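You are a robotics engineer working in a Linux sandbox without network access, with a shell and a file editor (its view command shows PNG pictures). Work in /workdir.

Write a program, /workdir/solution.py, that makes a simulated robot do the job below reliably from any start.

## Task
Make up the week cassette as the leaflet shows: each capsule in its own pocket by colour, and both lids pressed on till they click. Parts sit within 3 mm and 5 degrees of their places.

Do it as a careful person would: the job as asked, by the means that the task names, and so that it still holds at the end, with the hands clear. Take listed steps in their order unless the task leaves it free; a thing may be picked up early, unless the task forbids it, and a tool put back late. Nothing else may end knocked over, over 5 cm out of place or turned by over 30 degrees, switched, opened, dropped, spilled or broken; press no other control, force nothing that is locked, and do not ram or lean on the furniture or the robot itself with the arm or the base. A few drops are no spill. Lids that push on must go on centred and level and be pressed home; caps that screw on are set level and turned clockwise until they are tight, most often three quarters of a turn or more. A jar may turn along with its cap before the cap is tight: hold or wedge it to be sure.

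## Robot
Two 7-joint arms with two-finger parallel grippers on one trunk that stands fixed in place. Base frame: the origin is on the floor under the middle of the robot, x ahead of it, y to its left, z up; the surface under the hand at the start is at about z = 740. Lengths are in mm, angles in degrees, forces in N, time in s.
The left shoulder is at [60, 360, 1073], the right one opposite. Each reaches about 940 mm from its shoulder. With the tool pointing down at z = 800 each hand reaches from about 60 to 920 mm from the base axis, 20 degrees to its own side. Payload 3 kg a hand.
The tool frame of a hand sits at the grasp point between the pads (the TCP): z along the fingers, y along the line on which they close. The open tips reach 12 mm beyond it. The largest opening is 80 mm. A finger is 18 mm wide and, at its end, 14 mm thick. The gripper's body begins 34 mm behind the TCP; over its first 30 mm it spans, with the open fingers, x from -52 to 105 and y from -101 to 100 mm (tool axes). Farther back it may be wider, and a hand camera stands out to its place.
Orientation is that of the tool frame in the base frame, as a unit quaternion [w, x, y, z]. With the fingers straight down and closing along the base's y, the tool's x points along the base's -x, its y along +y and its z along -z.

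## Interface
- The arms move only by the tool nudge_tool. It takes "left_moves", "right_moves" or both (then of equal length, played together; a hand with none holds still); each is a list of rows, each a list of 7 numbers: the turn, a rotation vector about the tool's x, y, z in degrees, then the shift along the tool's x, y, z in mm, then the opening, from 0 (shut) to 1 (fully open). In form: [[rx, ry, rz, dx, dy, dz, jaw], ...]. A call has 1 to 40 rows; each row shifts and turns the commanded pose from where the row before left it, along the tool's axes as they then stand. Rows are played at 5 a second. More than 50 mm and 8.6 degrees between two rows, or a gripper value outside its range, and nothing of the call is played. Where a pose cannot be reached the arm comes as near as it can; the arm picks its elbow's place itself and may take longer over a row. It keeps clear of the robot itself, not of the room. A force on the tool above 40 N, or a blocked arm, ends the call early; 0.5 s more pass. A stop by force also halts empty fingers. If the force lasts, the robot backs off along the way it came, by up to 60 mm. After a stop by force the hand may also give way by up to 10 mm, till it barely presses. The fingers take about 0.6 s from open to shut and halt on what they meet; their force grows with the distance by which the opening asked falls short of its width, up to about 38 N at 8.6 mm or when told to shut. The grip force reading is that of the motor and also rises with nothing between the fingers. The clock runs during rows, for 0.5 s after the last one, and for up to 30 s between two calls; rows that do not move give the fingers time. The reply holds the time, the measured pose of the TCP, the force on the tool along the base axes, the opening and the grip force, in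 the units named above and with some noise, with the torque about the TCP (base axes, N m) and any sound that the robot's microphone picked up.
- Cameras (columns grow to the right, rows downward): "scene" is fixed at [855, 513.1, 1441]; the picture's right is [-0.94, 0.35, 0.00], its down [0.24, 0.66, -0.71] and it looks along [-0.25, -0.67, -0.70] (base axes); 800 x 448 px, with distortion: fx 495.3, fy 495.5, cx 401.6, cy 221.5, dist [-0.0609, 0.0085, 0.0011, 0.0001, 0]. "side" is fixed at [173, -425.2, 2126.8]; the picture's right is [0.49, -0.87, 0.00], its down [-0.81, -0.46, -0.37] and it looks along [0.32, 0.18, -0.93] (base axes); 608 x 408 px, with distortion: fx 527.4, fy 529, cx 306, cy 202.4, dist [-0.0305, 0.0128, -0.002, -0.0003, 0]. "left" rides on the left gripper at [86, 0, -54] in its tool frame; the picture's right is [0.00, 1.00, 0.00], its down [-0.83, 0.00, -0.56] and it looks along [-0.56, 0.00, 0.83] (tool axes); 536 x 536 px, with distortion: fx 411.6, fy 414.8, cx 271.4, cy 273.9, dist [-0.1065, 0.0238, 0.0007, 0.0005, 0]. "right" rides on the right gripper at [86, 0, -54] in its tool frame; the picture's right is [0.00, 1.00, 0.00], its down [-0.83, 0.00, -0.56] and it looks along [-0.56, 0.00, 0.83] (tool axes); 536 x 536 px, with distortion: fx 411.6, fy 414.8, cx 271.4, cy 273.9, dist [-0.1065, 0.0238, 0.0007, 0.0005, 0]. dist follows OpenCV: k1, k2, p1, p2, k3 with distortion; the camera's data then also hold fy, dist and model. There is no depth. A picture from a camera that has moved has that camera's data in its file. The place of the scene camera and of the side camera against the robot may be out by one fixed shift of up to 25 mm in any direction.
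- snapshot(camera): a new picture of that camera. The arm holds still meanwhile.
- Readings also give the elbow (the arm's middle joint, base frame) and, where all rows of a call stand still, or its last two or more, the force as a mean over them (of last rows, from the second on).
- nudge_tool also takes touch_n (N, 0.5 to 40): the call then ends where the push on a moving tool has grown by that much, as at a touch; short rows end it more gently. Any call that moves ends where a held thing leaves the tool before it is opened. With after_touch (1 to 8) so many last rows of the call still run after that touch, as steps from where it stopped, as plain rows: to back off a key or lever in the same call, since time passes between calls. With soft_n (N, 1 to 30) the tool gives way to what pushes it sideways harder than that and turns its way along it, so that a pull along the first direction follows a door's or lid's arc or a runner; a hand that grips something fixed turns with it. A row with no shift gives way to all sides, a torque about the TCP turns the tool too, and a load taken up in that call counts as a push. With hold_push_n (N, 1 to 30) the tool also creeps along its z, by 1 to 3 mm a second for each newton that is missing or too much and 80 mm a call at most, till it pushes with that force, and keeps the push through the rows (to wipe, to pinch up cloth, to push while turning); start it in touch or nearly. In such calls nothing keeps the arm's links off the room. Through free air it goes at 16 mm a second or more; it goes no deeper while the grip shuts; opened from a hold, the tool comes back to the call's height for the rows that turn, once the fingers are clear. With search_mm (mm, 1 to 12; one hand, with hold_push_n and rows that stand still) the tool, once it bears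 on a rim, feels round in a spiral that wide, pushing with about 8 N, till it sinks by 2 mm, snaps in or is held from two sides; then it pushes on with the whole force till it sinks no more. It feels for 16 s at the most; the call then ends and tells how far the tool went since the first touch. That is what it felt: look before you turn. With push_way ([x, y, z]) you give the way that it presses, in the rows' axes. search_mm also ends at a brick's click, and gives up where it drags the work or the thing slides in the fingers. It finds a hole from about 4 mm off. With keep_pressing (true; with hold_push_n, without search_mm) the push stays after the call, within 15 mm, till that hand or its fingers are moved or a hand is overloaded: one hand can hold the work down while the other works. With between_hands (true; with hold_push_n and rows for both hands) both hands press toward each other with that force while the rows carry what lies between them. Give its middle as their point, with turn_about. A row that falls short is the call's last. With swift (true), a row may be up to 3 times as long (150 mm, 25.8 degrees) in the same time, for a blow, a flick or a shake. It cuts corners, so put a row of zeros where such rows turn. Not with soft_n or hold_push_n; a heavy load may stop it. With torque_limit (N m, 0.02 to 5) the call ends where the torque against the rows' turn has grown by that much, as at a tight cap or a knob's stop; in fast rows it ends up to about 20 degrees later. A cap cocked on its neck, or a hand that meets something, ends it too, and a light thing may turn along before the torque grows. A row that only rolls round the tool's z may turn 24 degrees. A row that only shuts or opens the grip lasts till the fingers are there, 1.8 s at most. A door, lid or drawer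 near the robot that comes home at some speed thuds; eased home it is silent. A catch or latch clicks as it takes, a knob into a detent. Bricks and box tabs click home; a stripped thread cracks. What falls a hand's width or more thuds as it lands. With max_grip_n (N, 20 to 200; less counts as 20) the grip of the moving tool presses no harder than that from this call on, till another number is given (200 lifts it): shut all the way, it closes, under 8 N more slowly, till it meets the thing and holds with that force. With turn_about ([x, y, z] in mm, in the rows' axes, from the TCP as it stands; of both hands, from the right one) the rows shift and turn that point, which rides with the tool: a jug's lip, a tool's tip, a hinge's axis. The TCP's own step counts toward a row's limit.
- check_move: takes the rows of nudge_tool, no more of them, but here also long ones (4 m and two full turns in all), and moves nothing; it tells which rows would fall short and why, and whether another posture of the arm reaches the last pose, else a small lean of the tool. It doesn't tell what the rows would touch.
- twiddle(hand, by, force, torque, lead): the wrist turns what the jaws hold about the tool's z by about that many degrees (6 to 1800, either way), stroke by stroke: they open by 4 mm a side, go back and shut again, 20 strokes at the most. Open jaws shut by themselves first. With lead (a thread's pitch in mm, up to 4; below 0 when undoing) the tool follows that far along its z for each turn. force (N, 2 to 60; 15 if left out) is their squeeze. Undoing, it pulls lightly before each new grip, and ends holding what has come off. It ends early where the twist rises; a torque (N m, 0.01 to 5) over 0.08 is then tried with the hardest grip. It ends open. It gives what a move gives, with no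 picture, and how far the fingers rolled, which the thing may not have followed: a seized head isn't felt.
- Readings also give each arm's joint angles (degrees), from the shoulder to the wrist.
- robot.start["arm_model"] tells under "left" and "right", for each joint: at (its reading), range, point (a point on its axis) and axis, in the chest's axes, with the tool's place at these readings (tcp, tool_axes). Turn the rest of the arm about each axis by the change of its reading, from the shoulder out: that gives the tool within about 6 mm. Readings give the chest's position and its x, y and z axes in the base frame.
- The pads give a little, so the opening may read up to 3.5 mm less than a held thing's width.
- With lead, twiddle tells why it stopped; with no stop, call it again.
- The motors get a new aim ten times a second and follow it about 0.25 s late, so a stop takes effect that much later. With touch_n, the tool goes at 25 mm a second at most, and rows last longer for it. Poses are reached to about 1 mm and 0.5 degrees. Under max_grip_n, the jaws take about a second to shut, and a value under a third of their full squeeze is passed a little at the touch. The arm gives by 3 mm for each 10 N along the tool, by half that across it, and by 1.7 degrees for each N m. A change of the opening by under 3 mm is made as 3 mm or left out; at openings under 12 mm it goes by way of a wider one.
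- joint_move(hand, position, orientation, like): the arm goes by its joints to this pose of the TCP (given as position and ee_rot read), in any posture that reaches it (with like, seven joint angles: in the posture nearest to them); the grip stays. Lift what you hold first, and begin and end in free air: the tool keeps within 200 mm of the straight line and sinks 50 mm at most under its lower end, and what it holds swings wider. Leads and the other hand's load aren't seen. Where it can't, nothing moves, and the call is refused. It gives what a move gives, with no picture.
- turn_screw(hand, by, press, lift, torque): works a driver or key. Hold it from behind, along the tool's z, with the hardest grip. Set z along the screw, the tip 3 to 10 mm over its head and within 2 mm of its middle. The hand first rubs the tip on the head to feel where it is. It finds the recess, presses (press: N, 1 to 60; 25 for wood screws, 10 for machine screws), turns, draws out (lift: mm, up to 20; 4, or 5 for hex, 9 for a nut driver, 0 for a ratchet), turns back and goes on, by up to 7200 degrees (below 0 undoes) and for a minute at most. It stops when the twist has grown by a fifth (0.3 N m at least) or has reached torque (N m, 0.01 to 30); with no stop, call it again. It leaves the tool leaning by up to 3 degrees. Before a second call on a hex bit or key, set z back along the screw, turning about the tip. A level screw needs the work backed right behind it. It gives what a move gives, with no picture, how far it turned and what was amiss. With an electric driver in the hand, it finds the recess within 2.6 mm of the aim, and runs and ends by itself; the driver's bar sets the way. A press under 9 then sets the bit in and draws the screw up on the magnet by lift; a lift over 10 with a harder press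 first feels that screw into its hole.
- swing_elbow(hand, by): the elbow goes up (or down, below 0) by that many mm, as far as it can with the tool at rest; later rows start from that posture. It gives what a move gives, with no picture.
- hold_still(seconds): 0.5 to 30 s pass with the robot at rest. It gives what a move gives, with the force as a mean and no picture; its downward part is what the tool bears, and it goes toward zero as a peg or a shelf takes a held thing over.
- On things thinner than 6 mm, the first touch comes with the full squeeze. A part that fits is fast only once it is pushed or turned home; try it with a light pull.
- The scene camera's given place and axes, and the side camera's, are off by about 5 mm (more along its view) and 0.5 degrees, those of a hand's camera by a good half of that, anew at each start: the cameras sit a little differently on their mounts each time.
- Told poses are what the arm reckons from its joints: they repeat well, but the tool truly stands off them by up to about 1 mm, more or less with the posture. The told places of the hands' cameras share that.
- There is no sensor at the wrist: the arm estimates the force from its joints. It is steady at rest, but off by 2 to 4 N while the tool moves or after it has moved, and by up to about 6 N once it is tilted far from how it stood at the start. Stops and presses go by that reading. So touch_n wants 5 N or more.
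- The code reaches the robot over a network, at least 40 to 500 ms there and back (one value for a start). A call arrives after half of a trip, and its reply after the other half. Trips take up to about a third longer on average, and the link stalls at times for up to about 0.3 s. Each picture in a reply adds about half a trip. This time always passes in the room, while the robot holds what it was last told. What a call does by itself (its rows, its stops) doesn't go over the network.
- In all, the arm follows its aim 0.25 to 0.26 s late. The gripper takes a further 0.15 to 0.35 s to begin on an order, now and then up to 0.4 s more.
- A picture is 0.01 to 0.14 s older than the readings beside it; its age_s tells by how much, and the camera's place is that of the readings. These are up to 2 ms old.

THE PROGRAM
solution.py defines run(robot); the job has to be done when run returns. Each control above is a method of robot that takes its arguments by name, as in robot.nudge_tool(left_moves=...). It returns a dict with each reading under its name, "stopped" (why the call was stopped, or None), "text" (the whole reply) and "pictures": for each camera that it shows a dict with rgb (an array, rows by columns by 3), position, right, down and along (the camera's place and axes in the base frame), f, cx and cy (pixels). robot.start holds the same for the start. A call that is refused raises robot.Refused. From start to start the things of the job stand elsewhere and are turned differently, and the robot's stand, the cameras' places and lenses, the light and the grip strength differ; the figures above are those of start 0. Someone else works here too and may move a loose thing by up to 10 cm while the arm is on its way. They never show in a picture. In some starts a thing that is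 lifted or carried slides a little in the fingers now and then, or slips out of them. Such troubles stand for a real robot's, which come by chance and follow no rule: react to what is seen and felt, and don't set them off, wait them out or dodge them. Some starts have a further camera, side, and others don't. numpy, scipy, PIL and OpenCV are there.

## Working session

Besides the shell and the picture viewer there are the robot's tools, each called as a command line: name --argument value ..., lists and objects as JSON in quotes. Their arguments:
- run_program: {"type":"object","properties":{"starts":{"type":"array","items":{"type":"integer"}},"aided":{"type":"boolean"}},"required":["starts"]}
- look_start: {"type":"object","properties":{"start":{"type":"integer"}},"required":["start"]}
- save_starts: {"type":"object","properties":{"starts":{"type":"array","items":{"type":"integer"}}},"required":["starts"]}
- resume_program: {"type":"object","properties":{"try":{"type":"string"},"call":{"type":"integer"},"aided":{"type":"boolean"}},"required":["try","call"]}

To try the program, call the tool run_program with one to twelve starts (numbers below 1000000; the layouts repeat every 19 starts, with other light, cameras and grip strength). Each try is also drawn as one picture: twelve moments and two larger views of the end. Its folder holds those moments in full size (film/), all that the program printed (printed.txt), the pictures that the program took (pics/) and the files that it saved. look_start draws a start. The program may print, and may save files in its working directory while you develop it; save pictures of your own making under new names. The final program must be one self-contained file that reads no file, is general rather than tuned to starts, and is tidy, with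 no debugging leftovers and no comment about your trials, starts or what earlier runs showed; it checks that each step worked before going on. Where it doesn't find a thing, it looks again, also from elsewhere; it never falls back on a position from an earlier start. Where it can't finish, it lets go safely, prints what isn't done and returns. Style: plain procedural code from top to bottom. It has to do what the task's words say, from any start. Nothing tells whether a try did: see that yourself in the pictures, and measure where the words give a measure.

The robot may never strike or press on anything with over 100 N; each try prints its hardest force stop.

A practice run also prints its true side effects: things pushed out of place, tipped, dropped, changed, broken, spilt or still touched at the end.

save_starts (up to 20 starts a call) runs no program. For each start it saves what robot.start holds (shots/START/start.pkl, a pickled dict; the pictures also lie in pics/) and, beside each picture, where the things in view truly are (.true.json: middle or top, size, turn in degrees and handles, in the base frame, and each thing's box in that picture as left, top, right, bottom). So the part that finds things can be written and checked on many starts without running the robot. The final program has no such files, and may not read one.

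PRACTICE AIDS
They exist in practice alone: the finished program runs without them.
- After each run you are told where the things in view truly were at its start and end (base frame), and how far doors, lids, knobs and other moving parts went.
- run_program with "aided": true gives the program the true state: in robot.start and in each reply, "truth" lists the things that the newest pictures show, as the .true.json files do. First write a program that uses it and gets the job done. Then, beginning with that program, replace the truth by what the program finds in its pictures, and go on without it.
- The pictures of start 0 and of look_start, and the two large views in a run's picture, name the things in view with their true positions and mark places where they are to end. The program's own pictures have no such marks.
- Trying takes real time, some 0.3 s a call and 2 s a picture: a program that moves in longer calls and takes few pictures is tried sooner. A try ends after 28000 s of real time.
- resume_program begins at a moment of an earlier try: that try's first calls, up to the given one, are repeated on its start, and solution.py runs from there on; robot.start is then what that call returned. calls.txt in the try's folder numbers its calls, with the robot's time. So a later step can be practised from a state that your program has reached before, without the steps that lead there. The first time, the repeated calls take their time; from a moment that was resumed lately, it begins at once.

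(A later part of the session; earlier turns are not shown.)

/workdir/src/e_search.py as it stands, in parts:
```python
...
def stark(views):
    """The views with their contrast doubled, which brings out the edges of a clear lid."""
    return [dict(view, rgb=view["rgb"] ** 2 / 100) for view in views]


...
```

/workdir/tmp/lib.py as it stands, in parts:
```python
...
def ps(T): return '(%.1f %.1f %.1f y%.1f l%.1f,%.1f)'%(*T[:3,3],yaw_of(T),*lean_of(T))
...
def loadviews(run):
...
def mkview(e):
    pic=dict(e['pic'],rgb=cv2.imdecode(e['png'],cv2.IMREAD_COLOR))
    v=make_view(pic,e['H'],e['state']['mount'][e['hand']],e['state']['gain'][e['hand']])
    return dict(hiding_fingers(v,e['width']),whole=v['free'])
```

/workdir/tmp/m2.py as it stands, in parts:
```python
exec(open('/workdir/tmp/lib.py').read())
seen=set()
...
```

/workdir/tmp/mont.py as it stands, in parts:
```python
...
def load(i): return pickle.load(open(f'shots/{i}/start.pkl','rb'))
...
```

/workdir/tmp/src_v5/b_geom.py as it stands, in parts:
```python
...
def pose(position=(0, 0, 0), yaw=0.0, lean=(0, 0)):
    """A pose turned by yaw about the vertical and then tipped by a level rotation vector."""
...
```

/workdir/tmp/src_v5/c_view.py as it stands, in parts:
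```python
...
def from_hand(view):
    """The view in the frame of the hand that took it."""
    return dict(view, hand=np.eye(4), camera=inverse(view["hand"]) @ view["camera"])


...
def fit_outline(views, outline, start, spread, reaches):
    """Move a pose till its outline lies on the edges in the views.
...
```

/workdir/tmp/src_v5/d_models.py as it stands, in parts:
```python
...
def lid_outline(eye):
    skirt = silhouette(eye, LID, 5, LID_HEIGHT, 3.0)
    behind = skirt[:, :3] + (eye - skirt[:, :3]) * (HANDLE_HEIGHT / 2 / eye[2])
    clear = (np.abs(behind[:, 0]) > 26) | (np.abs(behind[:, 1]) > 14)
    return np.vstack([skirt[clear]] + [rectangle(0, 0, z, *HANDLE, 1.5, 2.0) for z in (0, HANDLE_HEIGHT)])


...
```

```bash
cd /workdir; cat > tmp/m3.py <<'EOF'
exec(open('/workdir/tmp/lib.py').read())
import re
D=[]
for d in sorted(glob.glob('/workdir/runs/018_start*')+glob.glob('/workdir/runs/020_start*')):
    run=os.path.basename(d); E=loadviews(run); txt=open(d+'/log.txt').read()
    for m in re.finditer(r'#(\d+) held (\(.*?\)) .*\n.*#(\d+) held .*\ncassette.*\n(?:.*\n){0,3}?lowered (\(.*?\))',txt):
        a,b=E[int(m[1])],E[int(m[3])]
        if a['width']>20: continue
        p=[float(x) for x in re.findall(r'-?[\d.]+',m[2])]
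        D.append(dict(run=run,n=int(m[1]),es=[a,b],held=pose(p[:3],p[3],p[4:]),low=m[4]))
pickle.dump(D,open('/workdir/tmp/heldlid.pkl','wb')); print(len(D))
EOF
python3 tmp/m3.py; cat > tmp/m4.py <<'EOF'
exec(open('/workdir/tmp/lib.py').read())
D=pickle.load(open('/workdir/tmp/heldlid.pkl','rb'))
def heavy(k):
    def o(eye):
        e=lid_outline(eye); return np.repeat(e,np.where(e[:,4]!=0,k,1),axis=0)
    return o
for d in D:
    V=stark([from_hand(mkview(e)) for e in d['es']]); out=[]
    for k in (1,3):
        o=heavy(k); base=pose((1,0,-15)); t=time.time()
        F=[fit_outline(V,o,pose((x,0,z),0,(0,tip))@base,(2,.5,2,1,3,1),(3,1.5,1,.8)) for tip in (0,6,-6,12,-12) for x in (0,4,-4,8,-8) for z in (0,)]
        F.sort(key=lambda f:-f[1]); b=F[0]; r=[f for f in F if abs(f[0][0,3]-b[0][0,3])>2.5]
        out.append('%s %.2f next %.2f(%.0f)'%(ps(b[0]),b[1],r[0][1],r[0][0][0,3]))
    print(d['run'][2:],d['n'],np.round(d['held'][[0,2],3],1),d['low'].split()[2],*out,sep=' | ')
print(time.time()-t)
EOF
python3 tmp/m4.py
```

```text
21
8_start0 | 113 | [  4. -15.] | 0.4 | (3.7 -0.2 -14.1 y-0.2 l-0.3,-1.1) 0.99 next 0.88(-3) | (3.7 -0.1 -13.9 y-0.1 l-0.2,-1.2) 1.00 next 0.87(-6)
8_start0 | 118 | [  2.9 -14.7] | 0.4 | (4.0 -0.5 -15.6 y-0.3 l0.1,-0.6) 1.00 next 0.94(1) | (4.0 -0.5 -15.6 y-0.2 l-0.0,-1.2) 0.95 next 0.92(2)
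8_start10 | 106 | [  1.3 -15.7] | 0.9 | (1.3 0.3 -16.4 y-0.4 l0.3,-1.7) 0.95 next 0.89(4) | (1.3 0.3 -16.2 y-0.4 l0.4,-1.8) 0.94 next 0.86(4)
8_start10 | 111 | [  0.7 -15. ] | 1.1 | (0.4 -0.0 -15.3 y-0.0 l-0.0,-0.2) 0.94 next 0.84(3) | (0.4 -0.0 -15.3 y0.0 l0.1,-0.2) 0.94 next 0.83(-6)
8_start15 | 96 | [  3.3 -15. ] | 1.4 | (3.5 -0.6 -17.4 y-0.4 l-0.1,-0.4) 0.89 next 0.89(-0) | (1.5 -0.6 -12.0 y0.1 l-0.1,-14.1) 0.91 next 0.85(-6)
8_start15 | 101 | [  3.7 -14. ] | 4.8 | (3.6 -0.2 -16.2 y-0.1 l0.0,3.8) 0.89 next 0.87(-0) | (-0.2 -0.0 -17.1 y-0.1 l0.5,5.1) 0.85 next 0.80(-6)
8_start15 | 103 | [  3.6 -17. ] | 1.8 | (-4.2 0.4 -17.0 y0.1 l0.1,1.2) 0.92 next 0.89(3) | (-4.2 0.4 -16.9 y0.0 l-0.0,1.2) 0.88 next 0.85(0)
8_start17 | 129 | [  1.9 -14.8] | 1.3 | (1.6 0.2 -15.5 y-0.2 l0.2,-0.8) 0.99 next 0.84(-3) | (1.6 0.2 -15.6 y-0.2 l0.1,-0.8) 0.99 next 0.82(-2)
8_start17 | 134 | [  1.8 -15.6] | -0.5 | (3.6 0.1 -14.7 y-0.1 l-0.1,-0.4) 0.97 next 0.85(-3) | (1.4 -0.0 -15.0 y-0.0 l-0.0,-0.6) 0.99 next 0.81(-3)
0_start1 | 226 | [ -0.  -16.4] | 2.8 | (-1.9 0.2 -14.5 y0.2 l-0.1,-0.5) 0.98 next 0.93(-7) | (-1.9 0.1 -14.5 y0.2 l0.1,-0.6) 0.98 next 0.92(-7)
0_start1 | 228 | [ -0.  -16.4] | -0.6 | (1.4 0.0 -14.1 y0.3 l-0.2,-0.7) 0.94 next 0.91(-2) | (0.7 0.1 -14.9 y0.2 l0.3,-11.0) 0.94 next 0.91(-2)
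0_start16 | 150 | [  0.2 -14.5] | 0.6 | (0.9 -0.1 -14.4 y-0.0 l0.2,0.2) 0.98 next 0.93(8) | (8.1 -0.2 -15.1 y0.0 l-0.1,0.3) 0.95 next 0.94(1)
0_start16 | 168 | [ -0.  -17.2] | 2.2 | (-2.0 -0.3 -13.0 y-0.2 l-0.1,-12.7) 0.88 next 0.87(-7) | (-2.1 -0.0 -12.8 y-0.0 l-0.2,-12.6) 0.94 next 0.89(-8)
0_start2 | 149 | [ -0.3 -15.6] | 0.5 | (-0.8 0.0 -15.0 y0.2 l-0.2,0.1) 0.98 next 0.86(-7) | (-0.8 0.2 -15.2 y0.0 l0.1,-0.6) 0.96 next 0.86(-7)
0_start2 | 165 | [  0.5 -15.1] | 0.3 | (1.0 -0.0 -14.9 y-0.1 l0.1,0.4) 1.00 next 0.94(8) | (1.0 -0.3 -14.2 y-0.3 l0.3,-0.2) 0.98 next 0.88(8)
0_start8 | 158 | [ -1.8 -20. ] | -2.2 | (9.2 0.3 -14.1 y0.3 l0.1,-1.5) 0.95 next 0.92(6) | (9.2 0.4 -14.2 y0.4 l0.1,-1.4) 0.97 next 0.93(6)
0_start8 | 160 | [ -1.8 -20. ] | -2.9 | (9.1 0.0 -13.5 y0.1 l0.0,-3.1) 0.96 next 0.88(15) | (9.1 -0.0 -13.5 y0.0 l0.1,-2.8) 0.95 next 0.87(5)
0_start8 | 162 | [ -1.8 -20. ] | -2.8 | (9.2 0.2 -13.6 y0.1 l0.1,-3.0) 0.97 next 0.91(7) | (9.2 0.1 -13.6 y0.0 l-0.0,-2.9) 0.96 next 0.88(-4)
0_start8 | 167 | [  2.4 -14.9] | 0.8 | (4.0 -0.6 -16.7 y0.2 l-0.5,-1.5) 0.96 next 0.86(1) | (1.8 -0.4 -18.1 y0.3 l-0.3,-1.1) 0.95 next 0.85(-6)
0_start9 | 172 | [ -1.2 -19.3] | 1.0 | (-2.9 0.6 -14.5 y-0.2 l0.5,-12.9) 0.90 next 0.84(1) | (-2.8 0.3 -14.5 y-0.6 l0.0,-12.8) 0.91 next 0.79(-9)
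0_start9 | 177 | [  1.6 -14.7] | 0.8 | (3.8 -0.5 -16.4 y0.1 l0.2,-1.1) 0.95 next 0.91(0) | (1.3 -0.5 -16.3 y0.1 l0.0,-0.9) 0.96 next 0.88(-4)
0.6252551078796387
```

```bash
cd /workdir; wc -l src/*.py; ls runs | tail -30
```

```text
   37 src/a_head.py
   63 src/b_geom.py
  141 src/c_view.py
  112 src/d_models.py
  335 src/e_search.py
  183 src/f_arms.py
  181 src/g_survey.py
  270 src/h_parts.py
  360 src/i_caps.py
   52 src/j_run.py
   38 src/z_debug.py
 1772 total
015_start22
015_start23
015_start25
015_start26
015_start27
015_start28
016_start10
016_start11
016_start12
016_start13
017_start0
017_start1
017_start16
017_start17
017_start2
017_start3
017_start4
017_start8
017_start9
018_start0
018_start10
018_start15
018_start17
019_start10
020_start1
020_start16
020_start2
020_start3
020_start8
020_start9
```

```bash
cd /workdir; cat src/a_head.py src/b_geom.py src/c_view.py src/d_models.py
```

```text
"""Make up the week cassette as the leaflet shows: strips, morning capsules, evening capsules, lids.

Lengths are in mm, angles in degrees, and a pose is a 4 x 4 matrix.  The frame of the cassette, the mat, a strip
or a lid lies in the middle of its top, with z up and x along it, away from the tab.  The frame of a capsule lies
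in its middle, with x along it.  The frame of a hand lies at the grasp point, with z up the fingers, y along the
line on which they close and the camera on the side of -x.
"""
import cv2
import numpy as np
from scipy.spatial.transform import Rotation

TABLE = 740.0
WORK_AREA = (300, 950, -760, 480)
UP = np.array([0.0, 0.0, 1.0])

CASSETTE, STRIP, LID, HANDLE, MAT, SHEET = (96, 62), (80, 19), (83, 21.7), (16, 6), (140, 135), (210, 148.5)  # half sizes
CASSETTE_HEIGHT, STRIP_HEIGHT, LID_HEIGHT, HANDLE_HEIGHT = 14.0, 18.0, 7.5, 11.9
RIM_HEIGHT, RIM_WIDTH, MAT_FLOOR = 8.0, 4.0, 4.0
CAPSULE_RADIUS, CAPSULE_CORE = 4.7, 7.9
STRIP_SEAT, LID_SEAT, CAPSULE_SEAT = 10.0, 2.0, -6.0  # height of each over the top of what takes it
FLOORS = (4, 0, 8, 14, 24)  # heights on which a loose strip or lid may rest: tray, table, rim, cassette, strips
ROWS = {"morning": 30.0, "evening": -30.0}
POCKETS = 22.0 * np.arange(-3, 4)
DRAWING_SCALE, DRAWING_PLACE = 0.718, 126.0  # the picture from above, right of the sheet's middle

HUES = {"red": 6, "evening": 132, "green": 242, "morning": 280}  # as angles in the plane of log(R / G) and log(B / G)
CONTRAST_AXES = np.array([(0.25, 1, -0.5), (0.25, 0, 1), (0.25, -1, -0.5)])  # shade counts less than hue

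TOOL_AXES = np.diag([-1.0, 1.0, -1.0, 1.0])
SIDES = {"left": 1, "right": -1}
FINGER_TIP, FINGER_WIDTH, FINGER_THICKNESS = 12.4, 18.0, 14.0
HAND_HULL = np.array([(x, side * y, 34.0) for x, y in ((32, 101), (-32, 101), (-105, 35), (52, 30)) for side in (1, -1)]
                     + [(x, y, -12.0) for x in (9, -9) for y in (30, -30)])
GRIP_FORCE = 20
RESTING_JOINTS = (10, -5, 0, 130, 0, 55, 0)  # of the left arm
TURN_COSTS = (0, 0.7, 2.5, 16, 18, 16, 12)  # of taking a capsule with the hand turned from it by 0, 15, ... 90 degrees


# ---------------------------------------------------------------- poses

def pose(position=(0, 0, 0), yaw=0.0, lean=(0, 0)):
    """A pose turned by yaw about the vertical and then tipped by a level rotation vector."""
    matrix = np.eye(4)
    turn = Rotation.from_rotvec([lean[0], lean[1], 0], degrees=True) * Rotation.from_euler("z", yaw, degrees=True)
    matrix[:3, :3] = turn.as_matrix()
    matrix[:3, 3] = position
    return matrix


def lean_of(frame):
    axis = np.cross(UP, frame[:3, 2])
    size = np.linalg.norm(axis)
    return axis[:2] / max(size, 1e-9) * np.degrees(np.arctan2(size, frame[2, 2]))


def yaw_of(frame):
    upright = pose(lean=-lean_of(frame)) @ frame
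    return np.degrees(np.arctan2(upright[1, 0], upright[0, 0]))


def level(frame):
    return pose(frame[:3, 3], yaw_of(frame))


def wrap(angle, period=360.0):
    return (angle + period / 2) % period - period / 2


def shifted(frame, shift):
    """The frame moved along the base axes."""
    return pose(shift) @ frame


def carry(frame, points):
    return np.asarray(points, float) @ frame[:3, :3].T + frame[:3, 3]


def inverse(frame):
    return np.linalg.inv(frame)


def unit(vectors):
    return vectors / np.maximum(np.linalg.norm(vectors, axis=-1, keepdims=True), 1e-9)


def gap(first, second):
    """Distance and angle between two poses."""
    step = inverse(first) @ second
    return np.linalg.norm(step[:3, 3]), np.degrees(Rotation.from_matrix(step[:3, :3]).magnitude())


def grid(xs, ys, zs):
    return np.stack(np.meshgrid(xs, ys, zs, indexing="ij"), -1).reshape(-1, 3).astype(float)


def box_distance(frame, half, points):
    """How far points lie outside a thing's footprint, seen from above; below zero inside it."""
    excess = np.abs(carry(inverse(level(frame)), points)[..., :2]) - half
    return np.linalg.norm(np.maximum(excess, 0), axis=-1) + np.minimum(excess.max(axis=-1), 0)


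# ---------------------------------------------------------------- pictures

def camera_pose(picture):
    frame = pose(picture["position"])
    axes = np.column_stack([picture["right"], picture["down"], picture["along"]])
    frame[:3, :3] = Rotation.from_matrix(axes).as_matrix()
    return frame


def make_view(picture, hand, mount, gain=1.0):
    """A hand camera's picture with its pose and a mask of the parts that may be used."""
    rgb = cv2.GaussianBlur(np.asarray(picture["rgb"] * gain, np.float32), (0, 0), 0.6) + 4
    lens = [[picture["f"], 0, picture["cx"]], [0, picture.get("fy", picture["f"]), picture["cy"]], [0, 0, 1]]
    return {"rgb": rgb, "hand": hand, "camera": hand @ mount, "lens": np.array(lens, float),
            "dist": np.array(picture.get("dist", np.zeros(5)), float),
            "free": np.pad(np.ones((rgb.shape[0] - 6, rgb.shape[1] - 6), np.uint8), 3)}


def project(view, points):
    local = carry(inverse(view["camera"]), points)
    depth = np.maximum(local[..., 2], 1.0)
    x, y = np.clip(local[..., 0] / depth, -3, 3), np.clip(local[..., 1] / depth, -3, 3)
    k1, k2, p1, p2, k3 = view["dist"]
    r2 = x * x + y * y
    scale = 1 + r2 * (k1 + r2 * (k2 + r2 * k3))
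    bent = np.stack([x * scale + 2 * p1 * x * y + p2 * (r2 + 2 * x * x),
                     y * scale + p1 * (r2 + 2 * y * y) + 2 * p2 * x * y], -1)
    return bent * np.diag(view["lens"])[:2] + view["lens"][:2, 2]


def rays(view, pixels):
    flat = cv2.undistortPoints(np.asarray(pixels, float).reshape(-1, 1, 2), view["lens"], view["dist"]).reshape(-1, 2)
    return unit(np.column_stack([flat, np.ones(len(flat))]) @ view["camera"][:3, :3].T)


def hiding(view, *bodies):
    """The view without the parts that these convex bodies cover."""
    free = view["free"].copy()
    for corners in bodies:
        cv2.fillConvexPoly(free, cv2.convexHull(np.round(project(view, corners)).astype(np.int32)), 0)
    return dict(view, free=free)


def hiding_fingers(view, opening):
    y = opening / 2 - 0.7
    pad = np.vstack([grid((-10, 10), (y, y + 16), (7.5, -9.5)), grid((-4, 4), (y, y + 16), -13)])
    shank = np.vstack([grid((-11, 11), (y + 7, y + 16), 5), grid((-14, 14), (y + 20, y + 45), 32)])
    return hiding(view, *[carry(view["hand"], part * (1, side, 1)) for part in (pad, shank) for side in (1, -1)])


def from_hand(view):
    """The view in the frame of the hand that took it."""
    return dict(view, hand=np.eye(4), camera=inverse(view["hand"]) @ view["camera"])


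def sample(image, pixels, mode=cv2.INTER_LINEAR):
    """Values of an image at a table (rows x columns x 2) of pixel places."""
    return cv2.remap(image, pixels.astype(np.float32), None, mode)


def is_free(view, pixels):
    return sample(view["free"], pixels[None], cv2.INTER_NEAREST)[0] > 0


# ---------------------------------------------------------------- fitting outlines to edges

def line(start, end, step=4.0):
    """Rows of point and direction along a straight edge."""
    start, end = np.array(start, float), np.array(end, float)
    count = max(1, round(np.linalg.norm(end - start) / step))
    points = start + (np.arange(count)[:, None] + 0.5) / count * (end - start)
    return np.hstack([points, np.tile(unit(end - start), (count, 1))])


def rectangle(x, y, z, half_x, half_y, corner, step=4.0):
    a, b = half_x - corner, half_y - corner
    return np.vstack([line((x - a, y + side * half_y, z), (x + a, y + side * half_y, z), step) for side in (1, -1)]
                     + [line((x + side * half_x, y - b, z), (x + side * half_x, y + b, z), step) for side in (1, -1)])


def find_edges(view, points, tangents, reach):
    """For each outline point: the pixels to the best edge within reach (mm), and how a shift in space alters that."""
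    pixels = project(view, points)
    slopes = np.stack([project(view, points + 0.1 * axis) - pixels for axis in np.eye(3)], -1) / 0.1
    along = unit(np.einsum("nij,nj->ni", slopes, tangents))
    across = np.column_stack([along[:, 1], -along[:, 0]])
    slope = np.einsum("ni,nij->nj", across, slopes)
    seen = is_free(view, pixels + 2 * across) & is_free(view, pixels - 2 * across)
    span = np.clip(reach * np.linalg.norm(slope, axis=1, keepdims=True), 1.5, 30)
    widest = span[seen].max(initial=1.5)
    steps = np.arange(-widest - 1.5, widest + 1.6, 0.5)
    path = pixels[:, None] + steps[None, :, None] * across[:, None]
    profile = sum(sample(view["rgb"], path + k * along[:, None], cv2.INTER_CUBIC) for k in (-2, -1, 0, 1, 2)) / 5
    strength = np.linalg.norm(profile[:, 4:] - profile[:, :-4], axis=2) / (np.abs(profile).mean(axis=(1, 2))[:, None] + 8)
    before, middle, after = strength[:, :-2], strength[:, 1:-1], strength[:, 2:]
    offsets = steps[3:-3] + 0.25 * (before - after) / np.minimum(before - 2 * middle + after, -1e-9)
    peaks = (middle >= before) & (middle >= after) & (middle > 0.08) & (np.abs(offsets) <= span)
    peaks &= sample(view["free"], path[:, 3:-3], cv2.INTER_NEAREST) > 0
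    best = np.argmax(peaks * np.sqrt(middle) * np.exp(-np.minimum((offsets / span) ** 2, 9)), axis=1)
    return offsets[np.arange(len(points)), best], slope, seen, seen & peaks.any(axis=1)


def fit_outline(views, outline, start, spread, reaches):
    """Move a pose till its outline lies on the edges in the views.

    outline(eye) gives the edges that are seen from a camera at that place in the thing's frame; spread tells
    how far the pose may stand from the start along and about its own axes.  Returns the pose, the share of
    the visible outline that lies on an edge, and the share of the outline that is visible.
    """
    frame, moved = start, np.zeros(6)
    stiffness = np.diag(1 / np.square(spread))
    share = shown = 0.0
    for reach in reaches:
        rows, misses, visible, total = [], [], 0, 0
        for view in views:
            edges = outline(carry(inverse(frame), view["camera"][:3, 3]))
            offset, slope, seen, found = find_edges(view, carry(frame, edges[:, :3]), edges[:, 3:] @ frame[:3, :3].T, reach)
            scale = np.linalg.norm(slope[found], axis=1)
            slope = slope[found] @ frame[:3, :3] / scale[:, None]
            rows.append(np.hstack([slope, np.radians(np.cross(edges[found, :3], slope))]))
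            misses.append(offset[found] / scale)
            visible, total = visible + seen.sum(), total + len(edges)
        rows, misses = np.vstack(rows), np.concatenate(misses)
        if len(misses) < 8:
            return frame, 0.0, visible / total
        step = np.zeros(6)
        for width in np.geomspace(max(reach, 0.3), max(reach / 6, 0.3), 6):
            weights = 4 / (1 + np.square((misses - rows @ step) / width)) ** 2
            step = np.linalg.solve(rows.T * weights @ rows + stiffness, rows.T * weights @ misses - stiffness @ moved)
        change = pose(step[:3])
        change[:3, :3] = Rotation.from_rotvec(step[3:], degrees=True).as_matrix()
        frame, moved = frame @ change, moved + step
        share, shown = np.sum(np.abs(misses - rows @ step) < 0.7) / visible, visible / total
    return frame, share, shown



def best_fit(views, outline, starts, spread, reaches):
    """The best of the fits from several starts."""
    return max((fit_outline(views, outline, start, spread, reaches) for start in starts), key=lambda fit: fit[1])

# ---------------------------------------------------------------- outlines of the things

def pad_outline(opening):
    edges = []
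    for side in (1, -1):
        flip = np.array([1, side, 1])
        y = opening / 2
        edges += [line(flip * (9, y + 1, 6.1), flip * (9, y + 7, 6.1), 1.0),
                  line(flip * (-9, y + 9.3, 5), flip * (-9, y + 9.3, -7), 1.0),
                  line(flip * (-9, y + 1.5, -8.55), flip * (-9, y + 8, -8.55), 1.0)]
    return np.vstack(edges)


def beside(eye, edges):
    """How far the eye stands outside each side of a rectangle."""
    outward = np.sign(edges[:, :3]) * (1 - np.abs(edges[:, 3:])) * (1, 1, 0)
    return np.sum(outward * (eye - edges[:, :3]), axis=1)


def box_outline(eye, z, half_x, half_y, corner, depth, step=4.0):
    """The outer silhouette of a box; where one of its sides is seen broadly, that side's upper edge as well."""
    edges = rectangle(0, 0, z, half_x, half_y, corner, step)
    broad = depth * beside(eye, edges) / (eye[2] - z)
    silhouette = edges - np.outer(broad > 0, (0, 0, depth, 0, 0, 0))
    return np.vstack([silhouette[broad < 2.5], edges[broad >= 2.5]])


def seat_of(name):
    """A strip's pose in the frame of the cassette."""
    return pose((0, ROWS[name], STRIP_SEAT))


def cassette_outline(eye, seated=()):
    edges, strips = [box_outline(eye, 0, *CASSETTE, 8, CASSETTE_HEIGHT)], []
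    for name, y in ROWS.items():
        if name in seated:
            seat = seat_of(name)[:3, 3]
            strips.append(strip_outline(eye - seat) + (*seat, 0, 0, 0))
        else:
            edges += [line((-78, y + side * 19.5, 0), (78, y + side * 19.5, 0)) for side in (1, -1)]
            edges += [line((-80.3, y + side * 9, 0), (-80.3, y + side * 18, 0)) for side in (1, -1)]
            edges += [line((80.3, y - 18, 0), (80.3, y + 18, 0))]
    edges = np.vstack(edges)
    for name in seated:
        sight = edges[:, :3] + (eye - edges[:, :3]) * (STRIP_SEAT - edges[:, 2:3]) / (eye[2] - edges[:, 2:3])
        edges = edges[box_distance(seat_of(name), STRIP, sight) > 2]
    return np.vstack([edges] + strips)


def strip_outline(eye):
    return np.vstack([box_outline(eye, 0, *STRIP, 4, STRIP_SEAT)] + [rectangle(x, 0, 0, 8.4, 15.9, 4) for x in POCKETS])


def silhouette(eye, half, corner, depth, step):
    """The outer edges of a box: its upper ones on the far sides, its lower ones on the near sides."""
    edges = rectangle(0, 0, 0, *half, corner, step)
    edges[beside(eye, edges) > 0, 2] = -depth
    return edges


def lid_outline(eye):
    skirt = silhouette(eye, LID, 5, LID_HEIGHT, 3.0)
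    behind = skirt[:, :3] + (eye - skirt[:, :3]) * (HANDLE_HEIGHT / 2 / eye[2])
    clear = (np.abs(behind[:, 0]) > 26) | (np.abs(behind[:, 1]) > 14)
    return np.vstack([skirt[clear]] + [rectangle(0, 0, z, *HANDLE, 1.5, 2.0) for z in (0, HANDLE_HEIGHT)])


def mat_outline(eye):
    return silhouette(eye, MAT, 16, RIM_HEIGHT, 5.0)


def capsule_outline(eye):
    ahead = unit(eye)
    side = unit(np.cross(ahead, (1, 0, 0)))
    endwise = np.cross(side, ahead)
    end = np.array([CAPSULE_CORE, 0, 0])
    edges = [line(sign * CAPSULE_RADIUS * side - end, sign * CAPSULE_RADIUS * side + end, 1.6) for sign in (1, -1)]
    angles = np.radians(np.linspace(-80, 80, 10))[:, None]
    for sign in (1, -1):
        points = sign * (end + CAPSULE_RADIUS * (np.cos(angles) * endwise + np.sin(angles) * side))
        edges.append(np.hstack([points, np.cos(angles) * side - np.sin(angles) * endwise]))
    return np.vstack(edges)


def drawing_outline(eye):
    """The filled strips as the leaflet draws them from above."""
    edges = [rectangle(0, y, 0, *STRIP, 4) for y in ROWS.values()]
    return np.vstack(edges + [rectangle(x, y, 0, CAPSULE_RADIUS, 12.5, 3) for x in POCKETS for y in ROWS.values()])


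def find_mount(pictures, told, opening):
    """The true place of a hand camera on its gripper, from where its pictures show the dark finger pads."""
    views = [make_view(picture, np.eye(4), told) for picture in pictures]
    edges = pad_outline(opening)
    light = np.mean([np.log(view["rgb"].mean(axis=2) + 8) for view in views], axis=0)
    pixels = project(views[0], edges[:, :3])
    along = unit(project(views[0], edges[:, :3] + 0.1 * edges[:, 3:]) - pixels)
    outward = np.column_stack([along[:, 1], -along[:, 0]])
    middles = project(views[0], np.sign(edges[:, 1:2]) * (0, opening / 2 + 4, 0))
    outward *= np.sign(np.sum(outward * (pixels - middles), axis=1, keepdims=True))
    shifts = grid(np.arange(-10, 10.1, 0.5), np.arange(-10, 10.1, 0.5), np.arange(-17, 17.1, 1.0)) @ told[:3, :3].T
    contrast = []
    for part in np.array_split(shifts, 16):
        places = project(views[0], edges[None, ::2, :3] + part[:, None])
        step = sample(light, places + 2.5 * outward[::2]) - sample(light, places - 2.5 * outward[::2])
        contrast.append(np.clip(step, -0.5, 0.5).mean(axis=1))
    shift = shifts[np.argmax(np.concatenate(contrast))]
    lens = pose(told[:3, 3])
    edges[:, :3] -= told[:3, 3]
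    found, share, _ = fit_outline(views, lambda eye: edges, shifted(lens, shift), [3] * 3 + [0.1] * 3, (1.0, 0.6, 0.5))
    return lens @ inverse(found) @ told, share
```

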